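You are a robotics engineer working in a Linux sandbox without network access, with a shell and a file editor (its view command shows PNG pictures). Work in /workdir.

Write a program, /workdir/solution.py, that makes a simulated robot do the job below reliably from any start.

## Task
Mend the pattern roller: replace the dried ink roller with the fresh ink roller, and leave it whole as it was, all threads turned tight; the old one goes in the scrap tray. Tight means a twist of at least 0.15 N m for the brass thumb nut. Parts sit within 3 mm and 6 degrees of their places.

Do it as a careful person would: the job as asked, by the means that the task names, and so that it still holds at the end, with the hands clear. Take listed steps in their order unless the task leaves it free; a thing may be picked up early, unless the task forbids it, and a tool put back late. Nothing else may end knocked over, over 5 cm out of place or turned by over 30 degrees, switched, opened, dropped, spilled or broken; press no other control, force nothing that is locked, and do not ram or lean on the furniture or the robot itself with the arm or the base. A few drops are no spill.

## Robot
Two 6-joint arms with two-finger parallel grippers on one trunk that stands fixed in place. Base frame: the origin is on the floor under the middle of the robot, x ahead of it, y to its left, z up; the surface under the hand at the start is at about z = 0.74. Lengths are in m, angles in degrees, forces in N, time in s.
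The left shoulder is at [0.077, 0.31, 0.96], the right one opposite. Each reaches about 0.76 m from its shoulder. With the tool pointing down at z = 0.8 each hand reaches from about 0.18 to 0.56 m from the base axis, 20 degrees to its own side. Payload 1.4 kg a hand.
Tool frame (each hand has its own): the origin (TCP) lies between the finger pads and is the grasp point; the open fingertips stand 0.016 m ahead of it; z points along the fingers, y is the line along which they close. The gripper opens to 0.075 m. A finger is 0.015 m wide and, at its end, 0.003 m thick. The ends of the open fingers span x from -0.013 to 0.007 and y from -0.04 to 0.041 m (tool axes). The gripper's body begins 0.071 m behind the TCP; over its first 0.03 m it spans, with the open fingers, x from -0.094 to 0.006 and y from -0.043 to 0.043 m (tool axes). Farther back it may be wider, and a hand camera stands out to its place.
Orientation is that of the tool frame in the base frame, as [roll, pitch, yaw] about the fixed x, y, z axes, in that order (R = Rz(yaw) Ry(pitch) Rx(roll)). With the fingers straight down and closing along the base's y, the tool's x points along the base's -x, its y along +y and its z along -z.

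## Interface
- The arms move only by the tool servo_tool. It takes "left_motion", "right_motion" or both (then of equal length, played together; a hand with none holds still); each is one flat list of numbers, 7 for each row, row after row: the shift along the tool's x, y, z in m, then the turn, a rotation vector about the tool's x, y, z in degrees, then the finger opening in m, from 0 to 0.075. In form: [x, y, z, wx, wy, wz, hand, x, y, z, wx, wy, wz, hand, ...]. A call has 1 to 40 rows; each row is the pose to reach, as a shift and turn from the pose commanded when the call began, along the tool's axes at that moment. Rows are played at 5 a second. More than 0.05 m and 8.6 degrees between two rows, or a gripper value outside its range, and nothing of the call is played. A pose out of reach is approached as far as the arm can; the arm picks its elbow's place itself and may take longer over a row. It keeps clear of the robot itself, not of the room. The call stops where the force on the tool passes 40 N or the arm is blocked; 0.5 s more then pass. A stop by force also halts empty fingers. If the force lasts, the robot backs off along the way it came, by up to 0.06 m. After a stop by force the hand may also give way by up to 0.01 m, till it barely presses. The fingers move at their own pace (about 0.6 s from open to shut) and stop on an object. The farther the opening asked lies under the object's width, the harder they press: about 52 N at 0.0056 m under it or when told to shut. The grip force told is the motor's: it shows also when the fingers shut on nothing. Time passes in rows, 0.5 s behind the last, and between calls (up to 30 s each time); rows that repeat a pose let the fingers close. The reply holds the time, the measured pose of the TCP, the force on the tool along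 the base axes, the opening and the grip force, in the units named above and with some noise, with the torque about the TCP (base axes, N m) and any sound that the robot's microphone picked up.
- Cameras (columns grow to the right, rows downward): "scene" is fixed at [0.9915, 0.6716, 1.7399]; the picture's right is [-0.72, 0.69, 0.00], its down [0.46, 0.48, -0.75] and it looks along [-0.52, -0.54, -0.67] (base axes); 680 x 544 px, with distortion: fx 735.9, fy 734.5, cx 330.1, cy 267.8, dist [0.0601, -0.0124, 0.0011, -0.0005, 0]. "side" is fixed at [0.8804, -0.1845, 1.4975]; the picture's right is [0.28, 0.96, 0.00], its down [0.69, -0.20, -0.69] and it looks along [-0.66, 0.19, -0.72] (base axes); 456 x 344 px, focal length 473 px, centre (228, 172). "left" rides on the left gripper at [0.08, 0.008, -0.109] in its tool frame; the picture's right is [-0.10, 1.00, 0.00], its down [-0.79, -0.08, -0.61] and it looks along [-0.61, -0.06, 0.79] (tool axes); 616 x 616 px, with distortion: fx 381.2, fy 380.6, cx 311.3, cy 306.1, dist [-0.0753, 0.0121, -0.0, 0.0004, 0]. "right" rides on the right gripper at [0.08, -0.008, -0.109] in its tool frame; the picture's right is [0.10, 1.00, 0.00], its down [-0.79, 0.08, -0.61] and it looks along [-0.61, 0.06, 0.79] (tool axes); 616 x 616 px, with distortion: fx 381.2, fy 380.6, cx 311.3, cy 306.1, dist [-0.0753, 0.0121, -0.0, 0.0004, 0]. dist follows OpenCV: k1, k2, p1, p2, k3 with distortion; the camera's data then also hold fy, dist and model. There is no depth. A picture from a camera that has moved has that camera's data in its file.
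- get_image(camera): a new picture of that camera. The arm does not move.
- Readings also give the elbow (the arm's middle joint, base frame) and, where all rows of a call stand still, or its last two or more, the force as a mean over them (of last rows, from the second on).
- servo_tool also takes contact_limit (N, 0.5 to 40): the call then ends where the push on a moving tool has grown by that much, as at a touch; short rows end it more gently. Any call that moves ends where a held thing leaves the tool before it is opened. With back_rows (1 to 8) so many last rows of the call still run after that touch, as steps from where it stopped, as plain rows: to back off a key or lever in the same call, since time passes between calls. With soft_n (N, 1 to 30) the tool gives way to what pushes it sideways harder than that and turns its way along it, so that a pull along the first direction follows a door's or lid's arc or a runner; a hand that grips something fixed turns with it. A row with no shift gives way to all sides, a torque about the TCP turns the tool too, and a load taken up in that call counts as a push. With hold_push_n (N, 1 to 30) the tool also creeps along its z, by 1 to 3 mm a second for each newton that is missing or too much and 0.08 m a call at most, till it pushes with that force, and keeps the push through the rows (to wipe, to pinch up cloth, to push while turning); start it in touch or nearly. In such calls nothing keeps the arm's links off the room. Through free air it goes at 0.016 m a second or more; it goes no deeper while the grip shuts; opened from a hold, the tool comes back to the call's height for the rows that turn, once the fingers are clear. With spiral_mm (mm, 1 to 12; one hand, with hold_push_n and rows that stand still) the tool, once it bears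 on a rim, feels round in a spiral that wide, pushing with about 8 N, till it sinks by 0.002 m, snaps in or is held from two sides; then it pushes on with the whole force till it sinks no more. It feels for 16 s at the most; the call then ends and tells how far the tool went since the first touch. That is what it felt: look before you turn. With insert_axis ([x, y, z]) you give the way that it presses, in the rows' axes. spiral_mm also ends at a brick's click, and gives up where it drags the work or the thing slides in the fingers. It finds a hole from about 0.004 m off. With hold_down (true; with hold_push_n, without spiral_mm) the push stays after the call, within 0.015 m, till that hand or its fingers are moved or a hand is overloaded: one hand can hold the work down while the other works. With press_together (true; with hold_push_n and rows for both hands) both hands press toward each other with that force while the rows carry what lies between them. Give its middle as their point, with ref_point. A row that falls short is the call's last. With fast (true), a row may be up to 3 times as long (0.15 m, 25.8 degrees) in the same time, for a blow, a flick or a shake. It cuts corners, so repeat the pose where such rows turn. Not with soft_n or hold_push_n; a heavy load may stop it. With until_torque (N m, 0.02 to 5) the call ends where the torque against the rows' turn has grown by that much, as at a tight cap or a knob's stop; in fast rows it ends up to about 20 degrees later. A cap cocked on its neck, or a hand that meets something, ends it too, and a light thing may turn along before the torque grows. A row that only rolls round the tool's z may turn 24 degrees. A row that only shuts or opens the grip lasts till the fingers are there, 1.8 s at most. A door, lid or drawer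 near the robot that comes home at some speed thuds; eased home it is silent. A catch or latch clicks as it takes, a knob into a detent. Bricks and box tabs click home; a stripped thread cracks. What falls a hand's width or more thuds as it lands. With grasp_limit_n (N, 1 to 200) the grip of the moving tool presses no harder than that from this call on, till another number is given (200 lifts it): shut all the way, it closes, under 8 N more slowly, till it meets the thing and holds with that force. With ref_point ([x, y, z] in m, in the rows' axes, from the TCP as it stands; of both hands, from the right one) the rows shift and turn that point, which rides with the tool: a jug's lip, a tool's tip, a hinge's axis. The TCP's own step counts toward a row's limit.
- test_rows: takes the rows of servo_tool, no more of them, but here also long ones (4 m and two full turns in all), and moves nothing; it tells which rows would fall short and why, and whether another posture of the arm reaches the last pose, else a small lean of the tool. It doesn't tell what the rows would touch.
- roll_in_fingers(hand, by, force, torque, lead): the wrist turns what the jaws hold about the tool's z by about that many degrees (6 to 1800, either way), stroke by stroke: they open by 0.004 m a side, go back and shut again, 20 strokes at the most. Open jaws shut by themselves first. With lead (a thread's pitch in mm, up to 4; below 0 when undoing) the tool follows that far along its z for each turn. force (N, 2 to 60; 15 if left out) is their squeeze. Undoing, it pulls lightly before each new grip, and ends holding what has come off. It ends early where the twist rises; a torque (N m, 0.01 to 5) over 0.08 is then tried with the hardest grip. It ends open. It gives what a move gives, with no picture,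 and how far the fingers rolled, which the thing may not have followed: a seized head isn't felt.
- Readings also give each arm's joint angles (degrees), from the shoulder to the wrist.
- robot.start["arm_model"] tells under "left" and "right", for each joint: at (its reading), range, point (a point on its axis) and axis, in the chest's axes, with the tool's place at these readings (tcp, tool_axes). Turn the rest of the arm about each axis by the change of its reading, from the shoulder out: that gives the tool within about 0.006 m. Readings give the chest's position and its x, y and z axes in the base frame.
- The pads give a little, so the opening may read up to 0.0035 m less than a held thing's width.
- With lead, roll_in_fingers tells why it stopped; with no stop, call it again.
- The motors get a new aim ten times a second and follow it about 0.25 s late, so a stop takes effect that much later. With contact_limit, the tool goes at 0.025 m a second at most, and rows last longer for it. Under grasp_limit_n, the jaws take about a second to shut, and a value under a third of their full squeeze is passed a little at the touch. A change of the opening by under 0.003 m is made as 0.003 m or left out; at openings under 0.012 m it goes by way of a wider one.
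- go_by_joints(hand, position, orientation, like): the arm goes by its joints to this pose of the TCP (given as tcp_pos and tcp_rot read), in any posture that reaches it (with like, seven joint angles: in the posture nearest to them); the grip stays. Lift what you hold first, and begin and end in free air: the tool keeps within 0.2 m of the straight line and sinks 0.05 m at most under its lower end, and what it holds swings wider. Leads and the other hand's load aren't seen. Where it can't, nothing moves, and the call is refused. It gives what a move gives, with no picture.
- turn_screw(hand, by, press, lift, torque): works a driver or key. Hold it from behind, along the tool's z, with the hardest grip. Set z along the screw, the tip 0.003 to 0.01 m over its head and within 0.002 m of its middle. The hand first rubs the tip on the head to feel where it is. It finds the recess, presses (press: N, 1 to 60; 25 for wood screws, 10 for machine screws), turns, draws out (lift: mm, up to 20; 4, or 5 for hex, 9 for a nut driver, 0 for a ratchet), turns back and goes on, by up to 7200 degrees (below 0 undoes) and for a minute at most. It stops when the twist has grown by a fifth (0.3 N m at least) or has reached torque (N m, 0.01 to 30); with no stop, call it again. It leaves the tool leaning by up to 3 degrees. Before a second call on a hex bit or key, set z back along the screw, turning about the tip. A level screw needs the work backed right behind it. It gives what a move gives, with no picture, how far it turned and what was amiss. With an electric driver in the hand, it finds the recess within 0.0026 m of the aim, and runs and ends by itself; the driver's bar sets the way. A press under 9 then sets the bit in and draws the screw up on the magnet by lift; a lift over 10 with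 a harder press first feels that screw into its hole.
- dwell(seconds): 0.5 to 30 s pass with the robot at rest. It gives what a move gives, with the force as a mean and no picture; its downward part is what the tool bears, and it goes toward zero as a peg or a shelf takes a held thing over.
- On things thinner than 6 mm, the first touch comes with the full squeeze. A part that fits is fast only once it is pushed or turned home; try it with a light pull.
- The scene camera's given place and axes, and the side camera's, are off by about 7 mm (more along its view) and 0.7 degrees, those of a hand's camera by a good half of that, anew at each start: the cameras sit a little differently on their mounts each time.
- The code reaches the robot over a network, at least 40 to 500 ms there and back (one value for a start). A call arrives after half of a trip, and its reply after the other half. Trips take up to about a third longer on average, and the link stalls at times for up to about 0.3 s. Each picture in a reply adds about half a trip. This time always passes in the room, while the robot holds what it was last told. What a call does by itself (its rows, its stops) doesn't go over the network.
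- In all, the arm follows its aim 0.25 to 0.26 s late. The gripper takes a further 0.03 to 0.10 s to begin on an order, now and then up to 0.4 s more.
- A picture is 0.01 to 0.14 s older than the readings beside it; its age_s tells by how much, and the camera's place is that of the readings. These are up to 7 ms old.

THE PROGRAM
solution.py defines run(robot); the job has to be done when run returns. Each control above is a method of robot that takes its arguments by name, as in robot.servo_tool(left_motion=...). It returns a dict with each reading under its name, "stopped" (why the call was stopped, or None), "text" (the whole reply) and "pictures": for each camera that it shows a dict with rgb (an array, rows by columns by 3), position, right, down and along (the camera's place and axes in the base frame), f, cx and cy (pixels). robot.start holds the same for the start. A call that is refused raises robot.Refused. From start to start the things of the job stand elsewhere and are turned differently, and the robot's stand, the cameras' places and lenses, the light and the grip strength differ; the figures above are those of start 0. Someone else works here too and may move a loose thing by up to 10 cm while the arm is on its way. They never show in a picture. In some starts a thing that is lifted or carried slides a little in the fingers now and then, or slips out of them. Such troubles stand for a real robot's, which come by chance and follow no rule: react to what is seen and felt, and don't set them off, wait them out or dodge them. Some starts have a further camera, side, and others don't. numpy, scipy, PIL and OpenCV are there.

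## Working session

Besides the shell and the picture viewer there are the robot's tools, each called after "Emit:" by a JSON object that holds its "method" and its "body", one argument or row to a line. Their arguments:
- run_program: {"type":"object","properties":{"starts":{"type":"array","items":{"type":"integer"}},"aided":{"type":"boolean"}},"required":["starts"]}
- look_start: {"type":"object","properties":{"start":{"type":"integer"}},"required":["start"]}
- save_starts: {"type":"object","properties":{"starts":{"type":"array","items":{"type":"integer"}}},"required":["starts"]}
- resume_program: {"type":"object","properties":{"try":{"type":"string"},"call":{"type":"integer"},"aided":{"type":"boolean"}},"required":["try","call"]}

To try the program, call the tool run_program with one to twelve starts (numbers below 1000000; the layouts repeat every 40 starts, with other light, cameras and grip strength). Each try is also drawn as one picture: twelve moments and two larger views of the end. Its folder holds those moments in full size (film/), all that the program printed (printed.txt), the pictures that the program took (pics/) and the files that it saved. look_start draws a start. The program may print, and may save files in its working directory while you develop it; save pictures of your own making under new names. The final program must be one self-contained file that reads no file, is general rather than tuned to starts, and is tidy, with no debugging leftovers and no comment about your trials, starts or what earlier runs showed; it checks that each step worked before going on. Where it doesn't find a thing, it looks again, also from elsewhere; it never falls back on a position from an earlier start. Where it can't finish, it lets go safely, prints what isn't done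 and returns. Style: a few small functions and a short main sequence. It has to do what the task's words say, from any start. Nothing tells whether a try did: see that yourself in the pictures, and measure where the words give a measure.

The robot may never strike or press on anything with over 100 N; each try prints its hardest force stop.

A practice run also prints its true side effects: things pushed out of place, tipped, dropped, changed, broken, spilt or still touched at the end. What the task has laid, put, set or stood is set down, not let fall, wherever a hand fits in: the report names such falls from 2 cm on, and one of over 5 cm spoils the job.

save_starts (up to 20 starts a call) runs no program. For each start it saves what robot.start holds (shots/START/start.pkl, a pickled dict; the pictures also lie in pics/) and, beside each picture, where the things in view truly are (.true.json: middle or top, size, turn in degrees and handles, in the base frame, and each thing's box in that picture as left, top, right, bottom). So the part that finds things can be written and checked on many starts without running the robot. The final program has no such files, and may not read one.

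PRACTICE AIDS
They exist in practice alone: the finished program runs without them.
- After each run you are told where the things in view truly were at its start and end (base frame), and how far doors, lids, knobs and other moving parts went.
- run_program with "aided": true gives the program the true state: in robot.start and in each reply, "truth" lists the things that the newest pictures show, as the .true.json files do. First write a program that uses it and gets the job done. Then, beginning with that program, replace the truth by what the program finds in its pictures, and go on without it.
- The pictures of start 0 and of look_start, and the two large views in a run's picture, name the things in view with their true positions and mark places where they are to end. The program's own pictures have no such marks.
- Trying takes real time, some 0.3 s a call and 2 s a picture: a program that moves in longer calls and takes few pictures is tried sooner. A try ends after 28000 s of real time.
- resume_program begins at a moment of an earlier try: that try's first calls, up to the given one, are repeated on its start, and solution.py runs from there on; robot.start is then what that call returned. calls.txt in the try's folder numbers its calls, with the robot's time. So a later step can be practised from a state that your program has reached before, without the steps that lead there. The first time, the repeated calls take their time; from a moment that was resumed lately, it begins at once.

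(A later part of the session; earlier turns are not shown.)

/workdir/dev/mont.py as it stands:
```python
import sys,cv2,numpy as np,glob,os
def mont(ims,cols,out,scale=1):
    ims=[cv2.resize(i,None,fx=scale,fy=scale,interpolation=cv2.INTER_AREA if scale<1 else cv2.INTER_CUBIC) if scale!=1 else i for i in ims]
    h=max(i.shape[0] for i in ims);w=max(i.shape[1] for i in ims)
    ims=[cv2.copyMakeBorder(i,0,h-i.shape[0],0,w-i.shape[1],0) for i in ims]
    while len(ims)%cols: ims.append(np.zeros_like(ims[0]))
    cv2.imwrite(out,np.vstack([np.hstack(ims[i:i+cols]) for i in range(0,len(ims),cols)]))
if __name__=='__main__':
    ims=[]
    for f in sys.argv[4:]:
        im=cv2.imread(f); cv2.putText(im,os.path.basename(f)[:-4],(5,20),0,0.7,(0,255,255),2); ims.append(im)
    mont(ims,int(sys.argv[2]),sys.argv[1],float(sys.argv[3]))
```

Emit:
{"method": "run_program", "body": {
  "starts": [2000,2003,2007,2010,2014,2017,2021,2024,2028,2031,2035,2038]
}}

```text
start 2000: the program ran to its end; ended at 834 s after 434 calls; force stops 0; side effects: none; picture: runs/030_start2000/film.png
truly, at the start (base frame, m): stamp wheel middle [0.47, 0.045, 0.77], turned -90.0 degrees; fresh ink roller middle [0.47, 0.123, 0.762], turned -54.0 degrees; side plate middle [0.47, -0.001, 0.788], turned -90.0 degrees; brass thumb nut middle [0.47, -0.043, 0.796], turned -90.0 degrees; dried ink roller middle [0.47, 0.001, 0.77], turned -90.0 degrees; roller scrap top [0.395, -0.215, 0.753], turned -90.0 degrees; pattern roller board middle [0.41, -0.05, 0.75], turned -90.0 degrees; scrap tray middle [0.395, -0.215, 0.761], turned -90.0 degrees; roller frame middle [0.47, -0.047, 0.775], turned -90.0 degrees; ink pad middle [0.62, 0.23, 0.748], turned -90.0 degrees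; craft mat middle [0.62, -0.03, 0.741], turned -90.0 degrees; word stamp middle [0.57, -0.28, 0.777], turned -90.0 degrees; ink pad middle [0.62, 0.37, 0.748], turned -90.0 degrees
truly, at the end (base frame, m): stamp wheel middle [0.471, 0.046, 0.77], turned -91.0 degrees; fresh ink roller middle [0.471, 0.002, 0.77], turned -75.0 degrees; side plate middle [0.471, 0.0, 0.788], turned -90.0 degrees; brass thumb nut middle [0.47, -0.043, 0.796], turned 97.0 degrees; dried ink roller middle [0.395, -0.213, 0.766], turned -90.0 degrees; roller scrap top [0.395, -0.215, 0.753], turned -90.0 degrees; scrap tray middle [0.395, -0.215, 0.761], turned -90.0 degrees; glitter jar middle [0.42, 0.66, 0.768], turned -80.0 degrees; word stamp middle [0.57, -0.38, 0.777], turned -90.0 degrees; glue bottle middle [0.5, 0.65, 0.8], turned -110.0 degrees; word stamp middle [0.57, -0.28, 0.777], turned -90.0 degrees; note card middle [0.567, 0.52, 0.741], turned -90.0 degrees; tag rack middle [0.58, -0.52, 0.759], turned -90.0 degrees; ink pad middle [0.62, 0.37, 0.748], turned -90.0 degrees; pattern roller board middle [0.41, -0.05, 0.75], turned -90.0 degrees
truly, parts that move: tag punch lever turns from 0 (shut) to 26 (open) degrees: -0 at the start, -0 to -0 on the way, -0 at the end
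The thumb nut bears a twist of 0.28 N m.
The pattern roller is mended and the dried roller lies in the scrap tray.

start 2003: the program ran to its end; ended at 455 s after 274 calls; force stops 0; side effects: none; picture: runs/030_start2003/film.png
truly, at the start (base frame, m): stamp wheel middle [0.37, 0.095, 0.77], turned -90.0 degrees; fresh ink roller middle [0.253, 0.196, 0.762], turned 151.0 degrees; side plate middle [0.37, 0.049, 0.788], turned -90.0 degrees; brass thumb nut middle [0.37, 0.007, 0.796], turned -90.0 degrees; dried ink roller middle [0.37, 0.051, 0.77], turned -90.0 degrees; roller scrap top [0.295, -0.165, 0.753], turned -90.0 degrees; scrap tray middle [0.295, -0.165, 0.761], turned -90.0 degrees; pattern roller board middle [0.31, 0.0, 0.75], turned -90.0 degrees; roller frame middle [0.37, 0.003, 0.775], turned -90.0 degrees; ink pad middle [0.52, 0.28, 0.748], turned -90.0 degrees; word stamp middle [0.47, -0.23, 0.777], turned -90.0 degrees; craft mat middle [0.52, 0.02, 0.741], turned -90.0 degrees; word stamp middle [0.47, -0.33, 0.777], turned -90.0 degrees; card offcut middle [0.55, -0.165, 0.741], turned -168.0 degrees; ink pad middle [0.52, 0.42, 0.748], turned -90.0 degrees
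truly, at the end (base frame, m): stamp wheel middle [0.371, 0.095, 0.77], turned -93.0 degrees; fresh ink roller middle [0.371, 0.052, 0.77], turned 151.0 degrees; side plate middle [0.316, 0.063, 0.757], turned -92.0 degrees; brass thumb nut middle [0.32, -0.058, 0.754], turned 119.0 degrees; dried ink roller middle [0.3, -0.163, 0.766], turned -87.0 degrees; roller scrap top [0.295, -0.165, 0.753], turned -90.0 degrees; chipboard tag middle [0.445, -0.47, 0.8], turned -90.0 degrees; chipboard tag middle [0.467, -0.47, 0.8], turned -90.0 degrees; chipboard tag middle [0.489, -0.47, 0.8], turned -90.0 degrees; word stamp middle [0.47, -0.33, 0.777], turned -90.0 degrees; tag rack middle [0.48, -0.47, 0.759], turned -90.0 degrees; chipboard tag middle [0.515, -0.47, 0.8], turned -90.0 degrees; scrap tray middle [0.295, -0.165, 0.761], turned -90.0 degrees; ink pad middle [0.52, 0.42, 0.748], turned -90.0 degrees; word stamp middle [0.47, -0.23, 0.777], turned -90.0 degrees; ink pad middle [0.52, 0.28, 0.748], turned -90.0 degrees
The side plate slipped out of the fingers.
The job is not done: the side plate could not be brought to its place.

start 2007: the program ran to its end; ended at 768 s after 414 calls; force stops 0; side effects: none; picture: runs/030_start2007/film.png
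truly, at the start (base frame, m): stamp wheel middle [0.47, 0.045, 0.77], turned -90.0 degrees; fresh ink roller middle [0.392, 0.165, 0.762], turned 99.0 degrees; side plate middle [0.47, -0.001, 0.788], turned -90.0 degrees; brass thumb nut middle [0.47, -0.043, 0.796], turned -90.0 degrees; dried ink roller middle [0.47, 0.001, 0.77], turned -90.0 degrees; roller scrap top [0.395, -0.215, 0.753], turned -90.0 degrees; scrap tray middle [0.395, -0.215, 0.761], turned -90.0 degrees; pattern roller board middle [0.41, -0.05, 0.75], turned -90.0 degrees; roller frame middle [0.47, -0.047, 0.775], turned -90.0 degrees; word stamp middle [0.57, -0.28, 0.777], turned -90.0 degrees; ink pad middle [0.62, 0.23, 0.748], turned -90.0 degrees; craft mat middle [0.62, -0.03, 0.741], turned -90.0 degrees; word stamp middle [0.57, -0.38, 0.777], turned -90.0 degrees; card offcut middle [0.65, -0.215, 0.741], turned -168.0 degrees; ink pad middle [0.62, 0.37, 0.748], turned -90.0 degrees
truly, at the end (base frame, m): stamp wheel middle [0.471, 0.045, 0.77], turned -91.0 degrees; fresh ink roller middle [0.471, 0.002, 0.77], turned 98.0 degrees; side plate middle [0.471, -0.001, 0.788], turned -90.0 degrees; brass thumb nut middle [0.47, -0.043, 0.796], turned 97.0 degrees; dried ink roller middle [0.395, -0.215, 0.766], turned -88.0 degrees; roller scrap top [0.395, -0.215, 0.753], turned -90.0 degrees; scrap tray middle [0.395, -0.215, 0.761], turned -90.0 degrees; chipboard tag middle [0.544, -0.52, 0.8], turned -90.0 degrees; chipboard tag middle [0.566, -0.52, 0.8], turned -90.0 degrees; word stamp middle [0.57, -0.38, 0.777], turned -90.0 degrees; chipboard tag middle [0.588, -0.52, 0.8], turned -90.0 degrees; word stamp middle [0.57, -0.28, 0.777], turned -90.0 degrees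; tag rack middle [0.58, -0.52, 0.759], turned -90.0 degrees; note card middle [0.567, 0.52, 0.741], turned -90.0 degrees; chipboard tag middle [0.615, -0.52, 0.8], turned -90.0 degrees; ink pad middle [0.62, 0.37, 0.748], turned -90.0 degrees
truly, parts that move: tag punch lever turns from 0 (shut) to 26 (open) degrees: -0 at the start, -0 to -0 on the way, -0 at the end
The thumb nut bears a twist of 0.33 N m.
The pattern roller is mended and the dried roller lies in the scrap tray.

start 2010: the program ran to its end; ended at 880 s after 486 calls; force stops 0; side effects: none; picture: runs/030_start2010/film.png
truly, at the start (base frame, m): stamp wheel middle [0.42, 0.045, 0.77], turned -90.0 degrees; fresh ink roller middle [0.294, 0.124, 0.762], turned 66.0 degrees; side plate middle [0.42, -0.001, 0.788], turned -90.0 degrees; brass thumb nut middle [0.42, -0.043, 0.796], turned -90.0 degrees; dried ink roller middle [0.42, 0.001, 0.77], turned -90.0 degrees; roller scrap top [0.345, -0.215, 0.753], turned -90.0 degrees; scrap tray middle [0.345, -0.215, 0.761], turned -90.0 degrees; pattern roller board middle [0.36, -0.05, 0.75], turned -90.0 degrees; roller frame middle [0.42, -0.047, 0.775], turned -90.0 degrees; word stamp middle [0.52, -0.28, 0.777], turned -90.0 degrees; ink pad middle [0.57, 0.23, 0.748], turned -90.0 degrees; craft mat middle [0.57, -0.03, 0.741], turned -90.0 degrees; word stamp middle [0.52, -0.38, 0.777], turned -90.0 degrees; card offcut middle [0.6, -0.215, 0.741], turned -168.0 degrees; ink pad middle [0.57, 0.37, 0.748], turned -90.0 degrees; marker middle [0.625, -0.33, 0.747], turned -96.0 degrees
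truly, at the end (base frame, m): stamp wheel middle [0.421, 0.045, 0.77], turned -91.0 degrees; fresh ink roller middle [0.421, 0.001, 0.77], turned 66.0 degrees; side plate middle [0.421, -0.001, 0.788], turned -91.0 degrees; brass thumb nut middle [0.42, -0.043, 0.796], turned 100.0 degrees; dried ink roller middle [0.349, -0.215, 0.766], turned -84.0 degrees; roller scrap top [0.346, -0.215, 0.753], turned -90.0 degrees; scrap tray middle [0.346, -0.215, 0.761], turned -90.0 degrees; chipboard tag middle [0.494, -0.52, 0.8], turned -90.0 degrees; chipboard tag middle [0.516, -0.52, 0.8], turned -90.0 degrees; word stamp middle [0.52, -0.38, 0.777], turned -90.0 degrees; chipboard tag middle [0.538, -0.52, 0.8], turned -90.0 degrees; word stamp middle [0.52, -0.28, 0.777], turned -90.0 degrees; tag rack middle [0.53, -0.52, 0.759], turned -90.0 degrees; note card middle [0.517, 0.52, 0.741], turned -90.0 degrees; ink pad middle [0.57, 0.37, 0.748], turned -90.0 degrees; ink pad middle [0.57, 0.23, 0.748], turned -90.0 degrees
truly, parts that move: tag punch lever turns from 0 (shut) to 26 (open) degrees: -0 at the start, -0 to -0 on the way, -0 at the end
The thumb nut slipped out of the fingers.
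The thumb nut bears a twist of 0.29 N m.
The pattern roller is mended and the dried roller lies in the scrap tray.

start 2014: the program ran to its end; ended at 727 s after 400 calls; force stops 0; side effects: none; picture: runs/030_start2014/film.png
truly, at the start (base frame, m): stamp wheel middle [0.47, 0.145, 0.77], turned -90.0 degrees; fresh ink roller middle [0.419, 0.243, 0.762], turned 178.0 degrees; side plate middle [0.47, 0.099, 0.788], turned -90.0 degrees; brass thumb nut middle [0.47, 0.057, 0.796], turned -90.0 degrees; dried ink roller middle [0.47, 0.101, 0.77], turned -90.0 degrees; roller scrap top [0.395, -0.115, 0.753], turned -90.0 degrees; scrap tray middle [0.395, -0.115, 0.761], turned -90.0 degrees; pattern roller board middle [0.41, 0.05, 0.75], turned -90.0 degrees; roller frame middle [0.47, 0.053, 0.775], turned -90.0 degrees; ink pad middle [0.62, 0.33, 0.748], turned -90.0 degrees; ink pad middle [0.62, 0.47, 0.748], turned -90.0 degrees; word stamp middle [0.57, -0.18, 0.777], turned -90.0 degrees; craft mat middle [0.62, 0.07, 0.741], turned -90.0 degrees; word stamp middle [0.57, -0.28, 0.777], turned -90.0 degrees
truly, at the end (base frame, m): stamp wheel middle [0.47, 0.145, 0.77], turned -90.0 degrees; fresh ink roller middle [0.47, 0.102, 0.77], turned 177.0 degrees; side plate middle [0.471, 0.099, 0.788], turned -90.0 degrees; brass thumb nut middle [0.47, 0.057, 0.796], turned 102.0 degrees; dried ink roller middle [0.395, -0.113, 0.766], turned -45.0 degrees; roller scrap top [0.395, -0.115, 0.753], turned -90.0 degrees; chipboard tag middle [0.544, -0.42, 0.8], turned -90.0 degrees; scrap tray middle [0.395, -0.115, 0.761], turned -90.0 degrees; tag rack middle [0.58, -0.42, 0.759], turned -90.0 degrees; word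 stamp middle [0.57, -0.28, 0.777], turned -90.0 degrees; ink pad middle [0.62, 0.47, 0.748], turned -90.0 degrees; ink pad middle [0.62, 0.33, 0.748], turned -90.0 degrees; word stamp middle [0.57, -0.18, 0.777], turned -90.0 degrees; pattern roller board middle [0.41, 0.05, 0.75], turned -90.0 degrees; glitter jar middle [0.42, 0.76, 0.768], turned -80.0 degrees
truly, parts that move: tag punch lever turns from 0 (shut) to 26 (open) degrees: -0 at the start, -0 to -0 on the way, -0 at the end
The thumb nut bears a twist of 0.30 N m.
The pattern roller is mended and the dried roller lies in the scrap tray.

start 2017: the program ran to its end; ended at 865 s after 435 calls; force stops 0; side effects: none; picture: runs/030_start2017/film.png
truly, at the start (base frame, m): stamp wheel middle [0.42, 0.095, 0.77], turned -90.0 degrees; fresh ink roller middle [0.267, 0.187, 0.762], turned 108.0 degrees; side plate middle [0.42, 0.049, 0.788], turned -90.0 degrees; brass thumb nut middle [0.42, 0.007, 0.796], turned -90.0 degrees; dried ink roller middle [0.42, 0.051, 0.77], turned -90.0 degrees; roller scrap top [0.345, -0.165, 0.753], turned -90.0 degrees; scrap tray middle [0.345, -0.165, 0.761], turned -90.0 degrees; pattern roller board middle [0.36, 0.0, 0.75], turned -90.0 degrees; roller frame middle [0.42, 0.003, 0.775], turned -90.0 degrees; word stamp middle [0.52, -0.23, 0.777], turned -90.0 degrees; craft mat middle [0.57, 0.02, 0.741], turned -90.0 degrees; ink pad middle [0.57, 0.28, 0.748], turned -90.0 degrees; card offcut middle [0.6, -0.165, 0.741], turned -168.0 degrees; word stamp middle [0.52, -0.33, 0.777], turned -90.0 degrees
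truly, at the end (base frame, m): stamp wheel middle [0.421, 0.095, 0.77], turned -90.0 degrees; fresh ink roller middle [0.421, 0.051, 0.77], turned 105.0 degrees; side plate middle [0.421, 0.049, 0.788], turned -90.0 degrees; brass thumb nut middle [0.42, 0.007, 0.796], turned 103.0 degrees; dried ink roller middle [0.349, -0.167, 0.766], turned -88.0 degrees; roller scrap top [0.346, -0.165, 0.753], turned -90.0 degrees; chipboard tag middle [0.495, -0.47, 0.8], turned -90.0 degrees; chipboard tag middle [0.517, -0.47, 0.8], turned -90.0 degrees; scrap tray middle [0.346, -0.165, 0.761], turned -90.0 degrees; chipboard tag middle [0.539, -0.47, 0.8], turned -90.0 degrees; word stamp middle [0.52, -0.33, 0.777], turned -90.0 degrees; tag rack middle [0.53, -0.47, 0.759], turned -90.0 degrees; chipboard tag middle [0.565, -0.47, 0.8], turned -90.0 degrees; word stamp middle [0.52, -0.23, 0.777], turned -90.0 degrees; ink pad middle [0.57, 0.42, 0.748], turned -90.0 degrees; ink pad middle [0.57, 0.28, 0.748], turned -90.0 degrees
truly, parts that move: tag punch lever turns from 0 (shut) to 26 (open) degrees: -0 at the start, -0 to -0 on the way, -0 at the end
The thumb nut bears a twist of 0.29 N m.
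The pattern roller is mended and the dried roller lies in the scrap tray.

start 2021: the program ran to its end; ended at 1021 s after 513 calls; force stops 0; side effects: none; picture: runs/030_start2021/film.png
truly, at the start (base frame, m): stamp wheel middle [0.52, 0.095, 0.77], turned -90.0 degrees; fresh ink roller middle [0.446, -0.058, 0.762], turned -150.0 degrees; side plate middle [0.52, 0.049, 0.788], turned -90.0 degrees; brass thumb nut middle [0.52, 0.007, 0.796], turned -90.0 degrees; dried ink roller middle [0.52, 0.051, 0.77], turned -90.0 degrees; roller scrap top [0.445, -0.165, 0.753], turned -90.0 degrees; pattern roller board middle [0.46, 0.0, 0.75], turned -90.0 degrees; roller frame middle [0.52, 0.003, 0.775], turned -90.0 degrees; scrap tray middle [0.445, -0.165, 0.761], turned -90.0 degrees; craft mat middle [0.67, 0.02, 0.741], turned -90.0 degrees; ink pad middle [0.67, 0.28, 0.748], turned -90.0 degrees
truly, at the end (base frame, m): stamp wheel middle [0.521, 0.094, 0.77], turned -90.0 degrees; fresh ink roller middle [0.521, 0.05, 0.77], turned -150.0 degrees; side plate middle [0.521, 0.048, 0.788], turned -91.0 degrees; brass thumb nut middle [0.52, 0.006, 0.796], turned 95.0 degrees; dried ink roller middle [0.447, -0.168, 0.766], turned -66.0 degrees; roller scrap top [0.446, -0.166, 0.753], turned -90.0 degrees; scrap tray middle [0.446, -0.166, 0.761], turned -90.0 degrees; chipboard tag middle [0.594, -0.47, 0.8], turned -90.0 degrees; word stamp middle [0.62, -0.33, 0.777], turned -90.0 degrees; tag rack middle [0.63, -0.47, 0.759], turned -90.0 degrees
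truly, parts that move: eyelet press handle turns from 0 (shut) to 60 (open) degrees: -0 at the start, -0 to -0 on the way, -0 at the end; tag punch lever turns from 0 (shut) to 26 (open) degrees: -0 at the start, -0 to -0 on the way, -0 at the end
The thumb nut bears a twist of 0.30 N m.
The pattern roller is mended and the dried roller lies in the scrap tray.

start 2024: the program ran to its end; ended at 976 s after 513 calls; force stops 0; side effects: none; picture: runs/030_start2024/film.png
truly, at the start (base frame, m): stamp wheel middle [0.37, 0.095, 0.77], turned -90.0 degrees; fresh ink roller middle [0.223, 0.126, 0.762], turned 142.0 degrees; side plate middle [0.37, 0.049, 0.788], turned -90.0 degrees; brass thumb nut middle [0.37, 0.007, 0.796], turned -90.0 degrees; dried ink roller middle [0.37, 0.051, 0.77], turned -90.0 degrees; roller scrap top [0.295, -0.165, 0.753], turned -90.0 degrees; scrap tray middle [0.295, -0.165, 0.761], turned -90.0 degrees; pattern roller board middle [0.31, 0.0, 0.75], turned -90.0 degrees; roller frame middle [0.37, 0.003, 0.775], turned -90.0 degrees; word stamp middle [0.47, -0.23, 0.777], turned -90.0 degrees; ink pad middle [0.52, 0.28, 0.748], turned -90.0 degrees; craft mat middle [0.52, 0.02, 0.741], turned -90.0 degrees; card offcut middle [0.55, -0.165, 0.741], turned -168.0 degrees; word stamp middle [0.47, -0.33, 0.777], turned -90.0 degrees; ink pad middle [0.52, 0.42, 0.748], turned -90.0 degrees; marker middle [0.575, -0.28, 0.747], turned -96.0 degrees
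truly, at the end (base frame, m): stamp wheel middle [0.371, 0.094, 0.77], turned -90.0 degrees; fresh ink roller middle [0.37, 0.051, 0.77], turned 160.0 degrees; side plate middle [0.371, 0.048, 0.788], turned -91.0 degrees; brass thumb nut middle [0.37, 0.006, 0.796], turned 100.0 degrees; dried ink roller middle [0.296, -0.168, 0.766], turned -89.0 degrees; roller scrap top [0.295, -0.166, 0.753], turned -90.0 degrees; chipboard tag middle [0.444, -0.47, 0.8], turned -90.0 degrees; chipboard tag middle [0.466, -0.47, 0.8], turned -90.0 degrees; chipboard tag middle [0.488, -0.47, 0.8], turned -90.0 degrees; word stamp middle [0.47, -0.33, 0.777], turned -90.0 degrees; tag rack middle [0.48, -0.47, 0.759], turned -90.0 degrees; scrap tray middle [0.295, -0.166, 0.761], turned -90.0 degrees; chipboard tag middle [0.515, -0.47, 0.8], turned -90.0 degrees; word stamp middle [0.47, -0.23, 0.777], turned -90.0 degrees; ink pad middle [0.52, 0.42, 0.748], turned -90.0 degrees; ink pad middle [0.52, 0.28, 0.748], turned -90.0 degrees
truly, parts that move: tag punch lever turns from 0 (shut) to 26 (open) degrees: -0 at the start, -0 to -0 on the way, -0 at the end
The thumb nut bears a twist of 0.30 N m.
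The pattern roller is mended and the dried roller lies in the scrap tray.

start 2028: the program ran to its end; ended at 784 s after 437 calls; force stops 0; side effects: none; picture: runs/030_start2028/film.png
truly, at the start (base frame, m): stamp wheel middle [0.42, 0.095, 0.77], turned -90.0 degrees; fresh ink roller middle [0.375, 0.192, 0.762], turned -56.0 degrees; side plate middle [0.42, 0.049, 0.788], turned -90.0 degrees; brass thumb nut middle [0.42, 0.007, 0.796], turned -90.0 degrees; dried ink roller middle [0.42, 0.051, 0.77], turned -90.0 degrees; roller scrap top [0.345, -0.165, 0.753], turned -90.0 degrees; scrap tray middle [0.345, -0.165, 0.761], turned -90.0 degrees; pattern roller board middle [0.36, 0.0, 0.75], turned -90.0 degrees; roller frame middle [0.42, 0.003, 0.775], turned -90.0 degrees; word stamp middle [0.52, -0.23, 0.777], turned -90.0 degrees; ink pad middle [0.57, 0.28, 0.748], turned -90.0 degrees; craft mat middle [0.57, 0.02, 0.741], turned -90.0 degrees; word stamp middle [0.52, -0.33, 0.777], turned -90.0 degrees; card offcut middle [0.6, -0.165, 0.741], turned -168.0 degrees; ink pad middle [0.57, 0.42, 0.748], turned -90.0 degrees
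truly, at the end (base frame, m): stamp wheel middle [0.421, 0.095, 0.77], turned -90.0 degrees; fresh ink roller middle [0.421, 0.051, 0.77], turned -56.0 degrees; side plate middle [0.421, 0.049, 0.788], turned -90.0 degrees; brass thumb nut middle [0.42, 0.007, 0.796], turned 105.0 degrees; dried ink roller middle [0.345, -0.167, 0.766], turned -88.0 degrees; roller scrap top [0.345, -0.165, 0.753], turned -90.0 degrees; scrap tray middle [0.345, -0.165, 0.761], turned -90.0 degrees; word stamp middle [0.52, -0.33, 0.777], turned -90.0 degrees; tag rack middle [0.53, -0.47, 0.759], turned -90.0 degrees; word stamp middle [0.52, -0.23, 0.777], turned -90.0 degrees; ink pad middle [0.57, 0.42, 0.748], turned -90.0 degrees; glitter jar middle [0.37, 0.71, 0.768], turned -80.0 degrees; note card middle [0.517, 0.57, 0.741], turned -90.0 degrees; ink pad middle [0.57, 0.28, 0.748], turned -90.0 degrees; glue bottle middle [0.45, 0.7, 0.8], turned -110.0 degrees; card rack middle [0.55, -0.64, 0.759], turned -90.0 degrees
truly, parts that move: tag punch lever turns from 0 (shut) to 26 (open) degrees: -0 at the start, -0 to -0 on the way, -0 at the end
The thumb nut bears a twist of 0.29 N m.
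The pattern roller is mended and the dried roller lies in the scrap tray.

start 2031: the program ran to its end; ended at 856 s after 456 calls; force stops 0; side effects: none; picture: runs/030_start2031/film.png
truly, at the start (base frame, m): stamp wheel middle [0.42, 0.095, 0.77], turned -90.0 degrees; fresh ink roller middle [0.486, 0.184, 0.754], turned -95.0 degrees; side plate middle [0.42, 0.049, 0.788], turned -90.0 degrees; brass thumb nut middle [0.42, 0.007, 0.796], turned -90.0 degrees; dried ink roller middle [0.42, 0.051, 0.77], turned -90.0 degrees; roller scrap top [0.345, -0.165, 0.753], turned -90.0 degrees; scrap tray middle [0.345, -0.165, 0.761], turned -90.0 degrees; pattern roller board middle [0.36, 0.0, 0.75], turned -90.0 degrees; roller frame middle [0.42, 0.003, 0.775], turned -90.0 degrees; word stamp middle [0.52, -0.23, 0.777], turned -90.0 degrees; ink pad middle [0.57, 0.28, 0.748], turned -90.0 degrees; word stamp middle [0.52, -0.33, 0.777], turned -90.0 degrees; craft mat middle [0.57, 0.02, 0.741], turned -90.0 degrees; card offcut middle [0.6, -0.165, 0.741], turned -168.0 degrees; ink pad middle [0.57, 0.42, 0.748], turned -90.0 degrees; marker middle [0.625, -0.28, 0.747], turned -96.0 degrees
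truly, at the end (base frame, m): stamp wheel middle [0.421, 0.094, 0.77], turned -90.0 degrees; fresh ink roller middle [0.421, 0.051, 0.77], turned 11.0 degrees; side plate middle [0.421, 0.048, 0.788], turned -91.0 degrees; brass thumb nut middle [0.42, 0.006, 0.796], turned 104.0 degrees; dried ink roller middle [0.349, -0.17, 0.766], turned -69.0 degrees; roller scrap top [0.345, -0.166, 0.753], turned -90.0 degrees; chipboard tag middle [0.494, -0.47, 0.8], turned -90.0 degrees; chipboard tag middle [0.516, -0.47, 0.8], turned -90.0 degrees; scrap tray middle [0.345, -0.166, 0.761], turned -90.0 degrees; chipboard tag middle [0.538, -0.47, 0.8], turned -90.0 degrees; word stamp middle [0.52, -0.33, 0.777], turned -90.0 degrees; tag rack middle [0.53, -0.47, 0.759], turned -90.0 degrees; chipboard tag middle [0.565, -0.47, 0.8], turned -90.0 degrees; ink pad middle [0.57, 0.42, 0.748], turned -90.0 degrees; word stamp middle [0.52, -0.23, 0.777], turned -90.0 degrees; glitter jar middle [0.37, 0.71, 0.768], turned -80.0 degrees
truly, parts that move: tag punch lever turns from 0 (shut) to 26 (open) degrees: -0 at the start, -0 to -0 on the way, -0 at the end; heart punch lever turns from 0 (shut) to 22 (open) degrees: -0 at the start, -0 to -0 on the way, -0 at the end
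The thumb nut bears a twist of 0.30 N m.
The pattern roller is mended and the dried roller lies in the scrap tray.

start 2035: the program ran to its end; ended at 908 s after 533 calls; force stops 0; side effects: none; picture: runs/030_start2035/film.png
truly, at the start (base frame, m): stamp wheel middle [0.52, 0.095, 0.77], turned -90.0 degrees; fresh ink roller middle [0.347, 0.175, 0.758], turned 11.0 degrees; side plate middle [0.52, 0.049, 0.788], turned -90.0 degrees; brass thumb nut middle [0.52, 0.007, 0.796], turned -90.0 degrees; dried ink roller middle [0.52, 0.051, 0.77], turned -90.0 degrees; roller scrap top [0.445, -0.165, 0.753], turned -90.0 degrees; scrap tray middle [0.445, -0.165, 0.761], turned -90.0 degrees; pattern roller board middle [0.46, 0.0, 0.75], turned -90.0 degrees; roller frame middle [0.52, 0.003, 0.775], turned -90.0 degrees; word stamp middle [0.62, -0.23, 0.777], turned -90.0 degrees; word stamp middle [0.62, -0.33, 0.777], turned -90.0 degrees; ink pad middle [0.67, 0.28, 0.748], turned -90.0 degrees; craft mat middle [0.67, 0.02, 0.741], turned -90.0 degrees
truly, at the end (base frame, m): stamp wheel middle [0.521, 0.096, 0.77], turned -92.0 degrees; fresh ink roller middle [0.521, 0.052, 0.77], turned 1.0 degrees; side plate middle [0.521, 0.05, 0.788], turned -91.0 degrees; brass thumb nut middle [0.52, 0.008, 0.796], turned 85.0 degrees; dried ink roller middle [0.446, -0.169, 0.766], turned -69.0 degrees; roller scrap top [0.446, -0.165, 0.753], turned -90.0 degrees; scrap tray middle [0.446, -0.165, 0.761], turned -90.0 degrees; chipboard tag middle [0.594, -0.47, 0.8], turned -90.0 degrees; word stamp middle [0.62, -0.33, 0.777], turned -90.0 degrees; tag rack middle [0.63, -0.47, 0.759], turned -90.0 degrees
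truly, parts that move: tag punch lever turns from 0 (shut) to 26 (open) degrees: -0 at the start, -0 to -0 on the way, -0 at the end; eyelet press ram slides from 0 (shut) to 48 (open) mm: -0 at the start, -0 to -0 on the way, -0 at the end
The thumb nut bears a twist of 0.28 N m.
The pattern roller is mended and the dried roller lies in the scrap tray.

start 2038: the program ran to its end; ended at 732 s after 395 calls; force stops 0; side effects: none; picture: runs/030_start2038/film.png
truly, at the start (base frame, m): stamp wheel middle [0.42, -0.005, 0.77], turned -90.0 degrees; fresh ink roller middle [0.393, 0.072, 0.762], turned 165.0 degrees; side plate middle [0.42, -0.051, 0.788], turned -90.0 degrees; brass thumb nut middle [0.42, -0.093, 0.796], turned -90.0 degrees; dried ink roller middle [0.42, -0.049, 0.77], turned -90.0 degrees; roller scrap top [0.345, -0.265, 0.753], turned -90.0 degrees; scrap tray middle [0.345, -0.265, 0.761], turned -90.0 degrees; pattern roller board middle [0.36, -0.1, 0.75], turned -90.0 degrees; roller frame middle [0.42, -0.097, 0.775], turned -90.0 degrees; word stamp middle [0.52, -0.33, 0.777], turned -90.0 degrees; word stamp middle [0.52, -0.43, 0.777], turned -90.0 degrees; card offcut middle [0.6, -0.265, 0.741], turned -168.0 degrees; craft mat middle [0.57, -0.08, 0.741], turned -90.0 degrees; marker middle [0.625, -0.38, 0.747], turned -96.0 degrees; ink pad middle [0.57, 0.18, 0.748], turned -90.0 degrees
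truly, at the end (base frame, m): stamp wheel middle [0.421, -0.005, 0.77], turned -91.0 degrees; fresh ink roller middle [0.42, -0.049, 0.77], turned 163.0 degrees; side plate middle [0.42, -0.051, 0.788], turned -91.0 degrees; brass thumb nut middle [0.42, -0.093, 0.796], turned 97.0 degrees; dried ink roller middle [0.342, -0.265, 0.766], turned -90.0 degrees; roller scrap top [0.345, -0.265, 0.753], turned -90.0 degrees; scrap tray middle [0.345, -0.265, 0.761], turned -90.0 degrees; glitter jar middle [0.37, 0.61, 0.768], turned -80.0 degrees; chipboard tag middle [0.494, -0.57, 0.8], turned -90.0 degrees; word stamp middle [0.52, -0.43, 0.777], turned -90.0 degrees; glue bottle middle [0.45, 0.6, 0.8], turned -110.0 degrees; word stamp middle [0.52, -0.33, 0.777], turned -90.0 degrees; note card middle [0.517, 0.47, 0.741], turned -90.0 degrees; tag rack middle [0.53, -0.57, 0.759], turned -90.0 degrees; ink pad middle [0.57, 0.32, 0.748], turned -90.0 degrees; pattern roller board middle [0.36, -0.1, 0.75], turned -90.0 degrees
The thumb nut bears a twist of 0.27 N m.
The pattern roller is mended and the dried roller lies in the scrap tray.
```

View /workdir/runs/030_start2003/film.png

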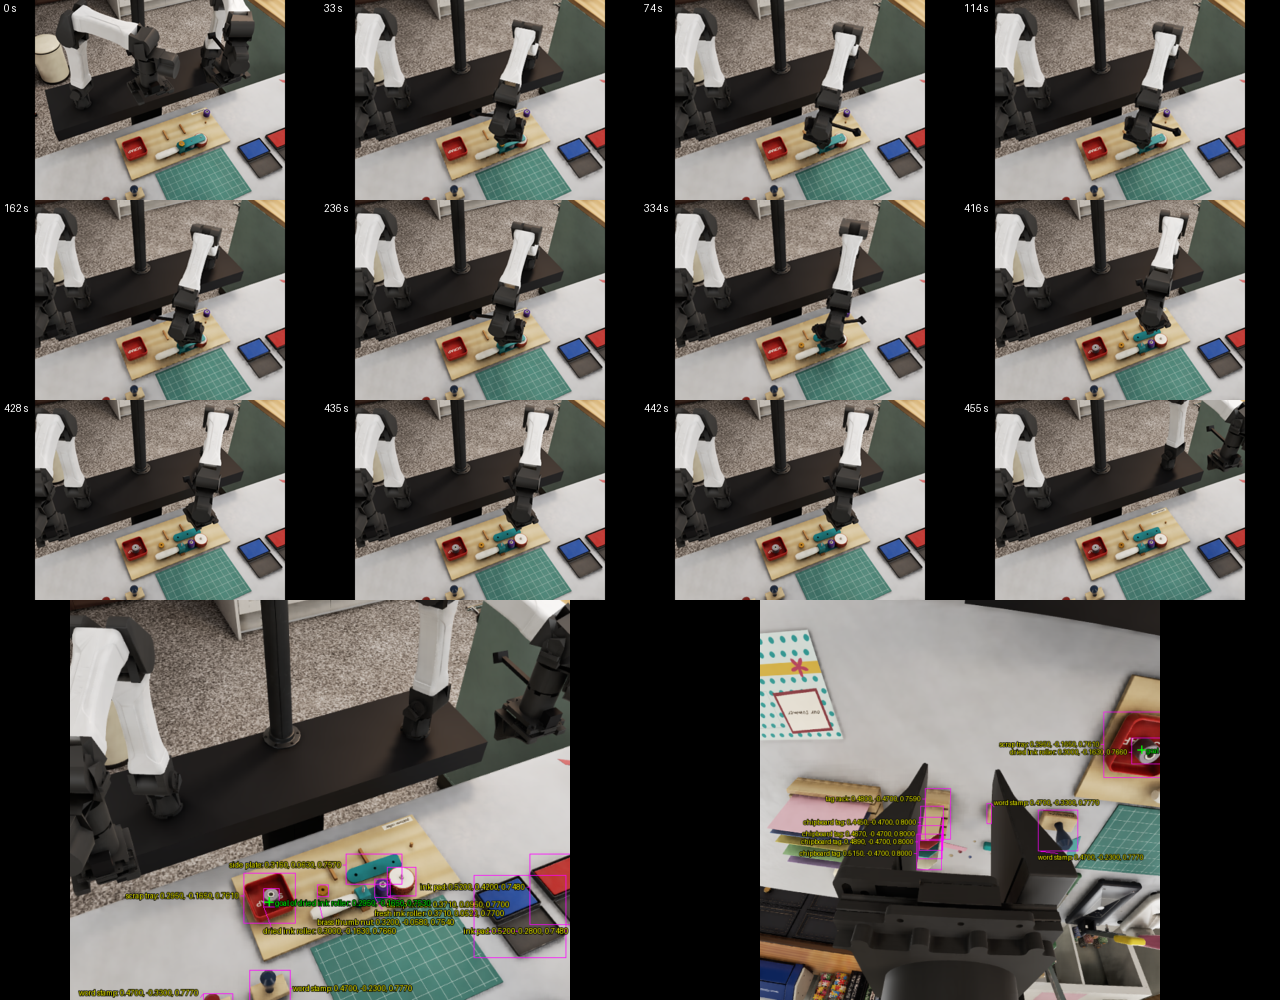

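```bash
cd /workdir/runs/030_start2003; ls; tail -90 calls.txt | cut -c1-220; ls pics | tail -60 | tr '\n' ' '; cat ../../dev/vw.py; cat ../../dev/rec.py; cat ../../dev/devlib.py
```

```text
calls.txt
film
film.png
pics
printed.txt
solution.py
185 343.0 s servo_tool
186 344.1 s servo_tool
187 348.8 s servo_tool
188 351.6 s servo_tool
189 351.7 s get_image
190 352.9 s servo_tool
191 354.5 s servo_tool
192 354.5 s get_image
193 356.4 s servo_tool
194 358.3 s servo_tool
195 359.5 s servo_tool
196 361.9 s servo_tool
197 361.9 s get_image
198 362.1 s get_image
199 364.1 s servo_tool
200 368.1 s servo_tool
201 369.6 s servo_tool
202 369.7 s get_image
203 372.0 s servo_tool
204 372.1 s get_image
205 375.6 s servo_tool
206 375.7 s get_image
207 377.2 s servo_tool
208 378.6 s servo_tool
209 380.0 s servo_tool
210 382.4 s servo_tool
211 382.4 s get_image
212 384.4 s servo_tool
213 388.6 s servo_tool
214 390.3 s servo_tool
215 390.4 s get_image
216 393.5 s servo_tool
217 393.6 s get_image
218 396.7 s servo_tool
219 396.7 s get_image
220 399.9 s servo_tool
221 400.0 s get_image
222 404.8 s servo_tool
223 404.9 s get_image
224 406.4 s servo_tool
225 408.8 s servo_tool
226 408.9 s get_image
227 409.1 s get_image
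228 410.1 s servo_tool
229 415.5 s servo_tool
230 415.5 s get_image
231 416.1 s get_image
232 418.1 s servo_tool
233 418.1 s get_image
234 418.6 s get_image
235 420.4 s servo_tool
236 420.5 s get_image
237 420.9 s get_image
238 422.7 s servo_tool
239 422.8 s get_image
240 423.2 s get_image
241 425.0 s servo_tool
242 425.1 s get_image
243 425.5 s get_image
244 427.3 s servo_tool
245 427.4 s get_image
246 427.8 s get_image
247 429.6 s servo_tool
248 429.7 s get_image
249 430.2 s get_image
250 432.0 s servo_tool
251 432.0 s get_image
252 432.5 s get_image
253 434.3 s servo_tool
254 434.4 s get_image
255 434.8 s get_image
256 436.6 s servo_tool
257 436.7 s get_image
258 437.1 s get_image
259 438.9 s servo_tool
260 439.0 s get_image
261 439.5 s get_image
262 441.3 s servo_tool
263 441.3 s get_image
264 441.8 s get_image
265 443.6 s servo_tool
266 443.6 s get_image
267 444.1 s get_image
268 445.9 s servo_tool
269 446.0 s get_image
270 446.5 s get_image
271 448.3 s servo_tool
272 448.3 s get_image
273 453.1 s servo_tool
274 454.7 s servo_tool
264_scene.json 264_scene.png 267_left.json 267_left.png 268_scene.json 268_scene.png 270_left.json 270_left.png 271_scene.json 271_scene.png 273_left.json 273_left.png 274_scene.json 274_scene.png 276_left.json 276_left.png 277_scene.json 277_scene.png 279_left.json 279_left.png 280_scene.json 280_scene.png 282_left.json 282_left.png 283_scene.json 283_scene.png 285_left.json 285_left.png 286_scene.json 286_scene.png 288_left.json 288_left.png 289_scene.json 289_scene.png 291_left.json 291_left.png 292_scene.json 292_scene.png 294_left.json 294_left.png 295_scene.json 295_scene.png 297_left.json 297_left.png 298_scene.json 298_scene.png 300_left.json 300_left.png 301_scene.json 301_scene.png 303_left.json 303_left.png 304_scene.json 304_scene.png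 306_left.json 306_left.png 307_scene.json 307_scene.png 309_left.json 309_left.png from load import *
# overlay of the model as believed at the given looks:  vw.py RUN calls...
import sys
def views(run,cs,s=1,names=None):
    L=calls(run); K=pickle.load(open(rundir(run)+'/kept.pkl','rb')); ims=[]
    for k in K:
        if k['call'] not in cs: continue
        pic=Picture(data(L[k['call']][2]['pictures'][k['side']])); pic.place=k['cam']
        P={**FIXED,'frame':k['frame'],**k['loose'],**{n:k['frame']@p for n,p in k['mounted'].items()}}
        if k['load']: P[k['load']]=k['tcp']@k['hold']
        o=Outline(pic,placed(P),spacing=5)
        im=draw(pic,outline=o,s=s); cv2.putText(im,str(k['call']),(5,20),0,.7,(0,0,255),2); ims.append(im)
    return ims
if __name__=='__main__':
    s=float(os.environ.get('S',1))
    ims=views(sys.argv[1],set(map(int,sys.argv[2:])),s)
    ims=[im[:int(430*s)] for im in ims]
    while len(ims)%2: ims.append(ims[0]*0)
    cv2.imwrite('/workdir/v/m.png',np.vstack([np.hstack(ims[i:i+2]) for i in range(0,len(ims),2)]))


# ---- development only: records every call
import pickle as _pk, time as _tm
_run=run
NOTES=[]; KEPT=[]
class _Rec:
    def __init__(s,robot): s._r=robot; s.start=robot.start; s.Refused=robot.Refused; s.log=[('start',{},robot.start)]; s.truth=robot.start.get('truth'); s.clock=0
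    def __getattr__(s,name):
        f=getattr(s._r,name)
        def call(**kw):
            try: r=f(**kw)
            except s._r.Refused as e: s.log.append((name,kw,e.args)); raise
            s.truth=r.get('truth') or s.truth; s.clock=r.get('clock',s.clock)
            s.log.append((name,kw,{**r,'pictures':{c:{**p,'rgb':None} for c,p in r['pictures'].items()}}))
            for k in r:
                if 'sound' in k or 'hear' in k or 'micro' in k: note('SOUND',k,r[k])
            return r
        return call
_R=[None]
def note(*a): NOTES.append('%3d %3ds '%(len(_R[0].log)-1,_R[0].clock)+fmt(a))
def truth(b,name):
    T={t['name']:t for t in _R[0].truth or []}; t=T.get(NAMES[name])
    if not t: return ''
    if not hasattr(_R[0],'W') or not isinstance(_R[0].__dict__.get('W'),np.ndarray):
        c=[x for x in _R[0].log[0][2].get('truth',[]) if x['name']=='pattern roller board'][0]['centre']; _R[0].W=np.array([c[0]+.06,c[1]+.051,.749])
    return 'T(%d,%d,%d %d/%d)'%(*np.round((t['centre']-_R[0].W)*1000),t['yaw'],t['tilt'])
def keep(b,h,pic): KEPT.append(dict(call=len(_R[0].log)-1,side=h.side,cam=pic.place,tcp=h.place,read=h.read,mount=h.mount,opening=h.opening,load=h.load,hold=h.hold,frame=b.frame,mounted=dict(b.mounted),loose=dict(b.loose),work=b.work,hands=[{k:v for k,v in x.__dict__.items() if k in('mount','error','sent','grip','checked','load','hold')} for x in b.hands]))
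def run(robot):
    _R[0]=r=_Rec(robot); r.W=None; t0=_tm.time()
    try: _run(r)
    finally:
        note('real time',_tm.time()-t0)
        open('notes.txt','w').write('\n'.join(NOTES)+'\n')
        r.log[0]=('start',{},{**robot.start,'pictures':{c:{**p,'rgb':None} for c,p in robot.start['pictures'].items()}})
        _pk.dump(r.log,open('log.pkl','wb')); _pk.dump(KEPT,open('kept.pkl','wb'))
NAMES={'plate':'side plate','nut':'brass thumb nut','old':'dried ink roller','fresh':'fresh ink roller','tray':'scrap tray','frame':'roller frame'}
def mmdeg(g): return np.r_[g[:3]*1000,g[3:]/DEG]
def show(p): return np.r_[p[:3,3]*1000,bearing(p[:3,0]),slope_of(p)].round(1)
def ft(h): return np.array(h.reply[h.side+'_ft_force']),np.array(h.reply[h.side+'_wrist_torque']),h.opening*1000,h.reply[h.side+'_gripper_force']
def fmt(a): return ' '.join(np.array2string(x,precision=2,suppress_small=True,max_line_width=200) if isinstance(x,np.ndarray) else ('%.2f'%x if isinstance(x,float) else str(x)) for x in a)
INK=[]
```

```bash
cd /workdir/runs/030_start2003; ls pics/*.png | tail -48 | head -22 | tr '\n' ' '; python3 - <<'E'
import cv2,glob,numpy as np
fs=sorted(glob.glob('pics/*_left.png'))
fs=[f for f in fs if 236<=int(f[5:8])<=273]
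print(fs)
ims=[cv2.imread(f)[:420] for f in fs[-8:]]
for im,f in zip(ims,fs[-8:]): cv2.putText(im,f[5:8],(5,20),0,.7,(0,0,255),2)
ims=[cv2.resize(i,None,fx=.75,fy=.75) for i in ims]
while len(ims)%3: ims.append(ims[0]*0)
cv2.imwrite('/workdir/v/m.png',np.vstack([np.hstack(ims[i:i+3]) for i in range(0,len(ims),3)]))
E
cat /workdir/dev/load.py; cat /workdir/dev/x_drop.py; cat /workdir/dev/ed.py
```

```text
pics/213_left.png pics/214_left.png pics/216_left.png pics/218_left.png pics/223_left.png pics/227_left.png pics/232_left.png pics/233_scene.png pics/237_left.png pics/239_left.png pics/241_left.png pics/247_left.png pics/251_left.png pics/253_left.png pics/255_left.png pics/257_left.png pics/260_left.png pics/263_left.png pics/264_scene.png pics/267_left.png pics/268_scene.png pics/270_left.png ['pics/237_left.png', 'pics/239_left.png', 'pics/241_left.png', 'pics/247_left.png', 'pics/251_left.png', 'pics/253_left.png', 'pics/255_left.png', 'pics/257_left.png', 'pics/260_left.png', 'pics/263_left.png', 'pics/267_left.png', 'pics/270_left.png', 'pics/273_left.png']
import sys,pickle,glob,os,json,time
sys.path.insert(0,'/workdir/dev')
for _p in('geom','track','model','hand','bench','plan'):
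    if os.path.exists('/workdir/dev/p_%s.py'%_p): exec(compile(open('/workdir/dev/p_%s.py'%_p).read(),'p_%s.py'%_p,'exec'))
exec(open('/workdir/dev/devlib.py').read())
VERBOSE=[0]
def note(*a):
    if VERBOSE[0]: print(fmt(a))
def truth(*a): return ''
def keep(*a): pass
from mont import mont
np.set_printoptions(precision=2,suppress=True,linewidth=170)
def rgb(f): return cv2.imread(f)[...,::-1].copy()
def rundir(run): return sorted(glob.glob('/workdir/runs/'+run+'*'),key=len)[0]
def calls(run):
    """the log with the pictures put back"""
    d=rundir(run)
    L=pickle.load(open(d+'/log.pkl','rb')); fs=sorted(glob.glob(d+'/pics/*.png'),key=lambda f:int(os.path.basename(f).split('_')[0]))
    n=sum(1 for c in L if c[0]=='get_image'); later=fs[len(fs)-n:]; k=0
    for name,kw,r in L:
        if name=='get_image':
            assert kw['camera'] in later[k]; r['pictures'][kw['camera']]['file']=later[k]; k+=1
    for c,p in L[0][2]['pictures'].items(): p['file']=d+'/pics/000_%s.png'%c
    return L
def data(p): return {**p,'rgb':rgb(p['file'])}
def draw(pic,fit=None,outline=None,s=2):
    im=cv2.resize(pic.rgb[...,::-1].astype(np.uint8),None,fx=s,fy=s,interpolation=cv2.INTER_CUBIC)
    for f in (fit if isinstance(fit,list) else [fit] if fit else []):
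        o=f.outline
        if not hasattr(f,'found') or len(f.found)!=len(o.pixels): continue
        for p,ok in zip(o.pixels,f.found): cv2.circle(im,tuple(((p+.5)*s-.5).round().astype(int).tolist()),1,(0,255,0) if ok else (255,0,255),-1)
    if outline is not None:
        for p in outline.pixels: cv2.circle(im,tuple(((p+.5)*s-.5).round().astype(int).tolist()),1,(255,0,0),-1)
    return im
def shot(s):
    st=pickle.load(open('/workdir/shots/%d/start.pkl'%s,'rb')); T={}
    for c in st['pictures']: T.update({t['name']:t for t in json.load(open('/workdir/shots/%d/pics/000_%s.true.json'%(s,c)))['things']})
    c=T['pattern roller board']['centre']; return st,T,pose([c[0]+.06,c[1]+.051,.749])
class Replay:
    def __init__(s,start): s.start=start; s.next=None
    def get_image(s,camera): return {'pictures':{camera:data(s.next)}}


# ---- development only: lets go of each load once, somewhere on its way
_play,_cross,_move=Hand.play,cross,move
_X=dict(rng=None,wait=None,done=set(),inside=False)
def _mv(bench,name,plan,put):
    if _X['rng'] is None: _X['rng']=np.random.default_rng(int(abs(sum(bench.robot.start['left_tcp_pos']))*1e4))
    key=(name,put.__name__); _X['wait']=None
    if key not in _X['done']: _X['done'].add(key); _X['wait']=int(_X['rng'].integers(1,22))
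    return _move(bench,name,plan,put)
def _cr(*a):
    _X['inside']=True
    try: return _cross(*a)
    finally: _X['inside']=False
def _pl(self,aims,**o):
    if self.load and _X['inside'] and _X['wait'] is not None:
        k=_X['wait']
        if k>=len(aims): _X['wait']-=len(aims)
        else:
            _X['wait']=None; seq=[(a,0) for a in aims[:k]]+[(a,width_of(self.load,3*MM)) for a in (aims+aims[-1:]*3)[k:k+3]]; seq+=[(seq[-1][0],0)]*4; rows=[]
            for a,g in seq:
                st=inv(self.aim)@a; rows+=[*st[:3,3],*turn_of(st)/DEG,g]
            note('SOUND drop',self.load,show(shifted(aims[k],self.error)@self.hold)[:3])
            self.reply=self.robot.servo_tool(**{self.side+'_motion':[float(v) for v in rows]}); self.sent=self.bench.work@self.read
            raise Slip
    return _play(self,aims,**o)
Hand.play,cross,move=_pl,_cr,_mv
def sub(f,a,b):
    s=open(f).read(); assert s.count(a)==1,(f,s.count(a),a); open(f,'w').write(s.replace(a,b))
def cut(f,a,z,b):
    s=open(f).read(); i=s.index(a); j=s.index(z,i) if z else len(s); open(f,'w').write(s[:i]+b+s[j:])
```

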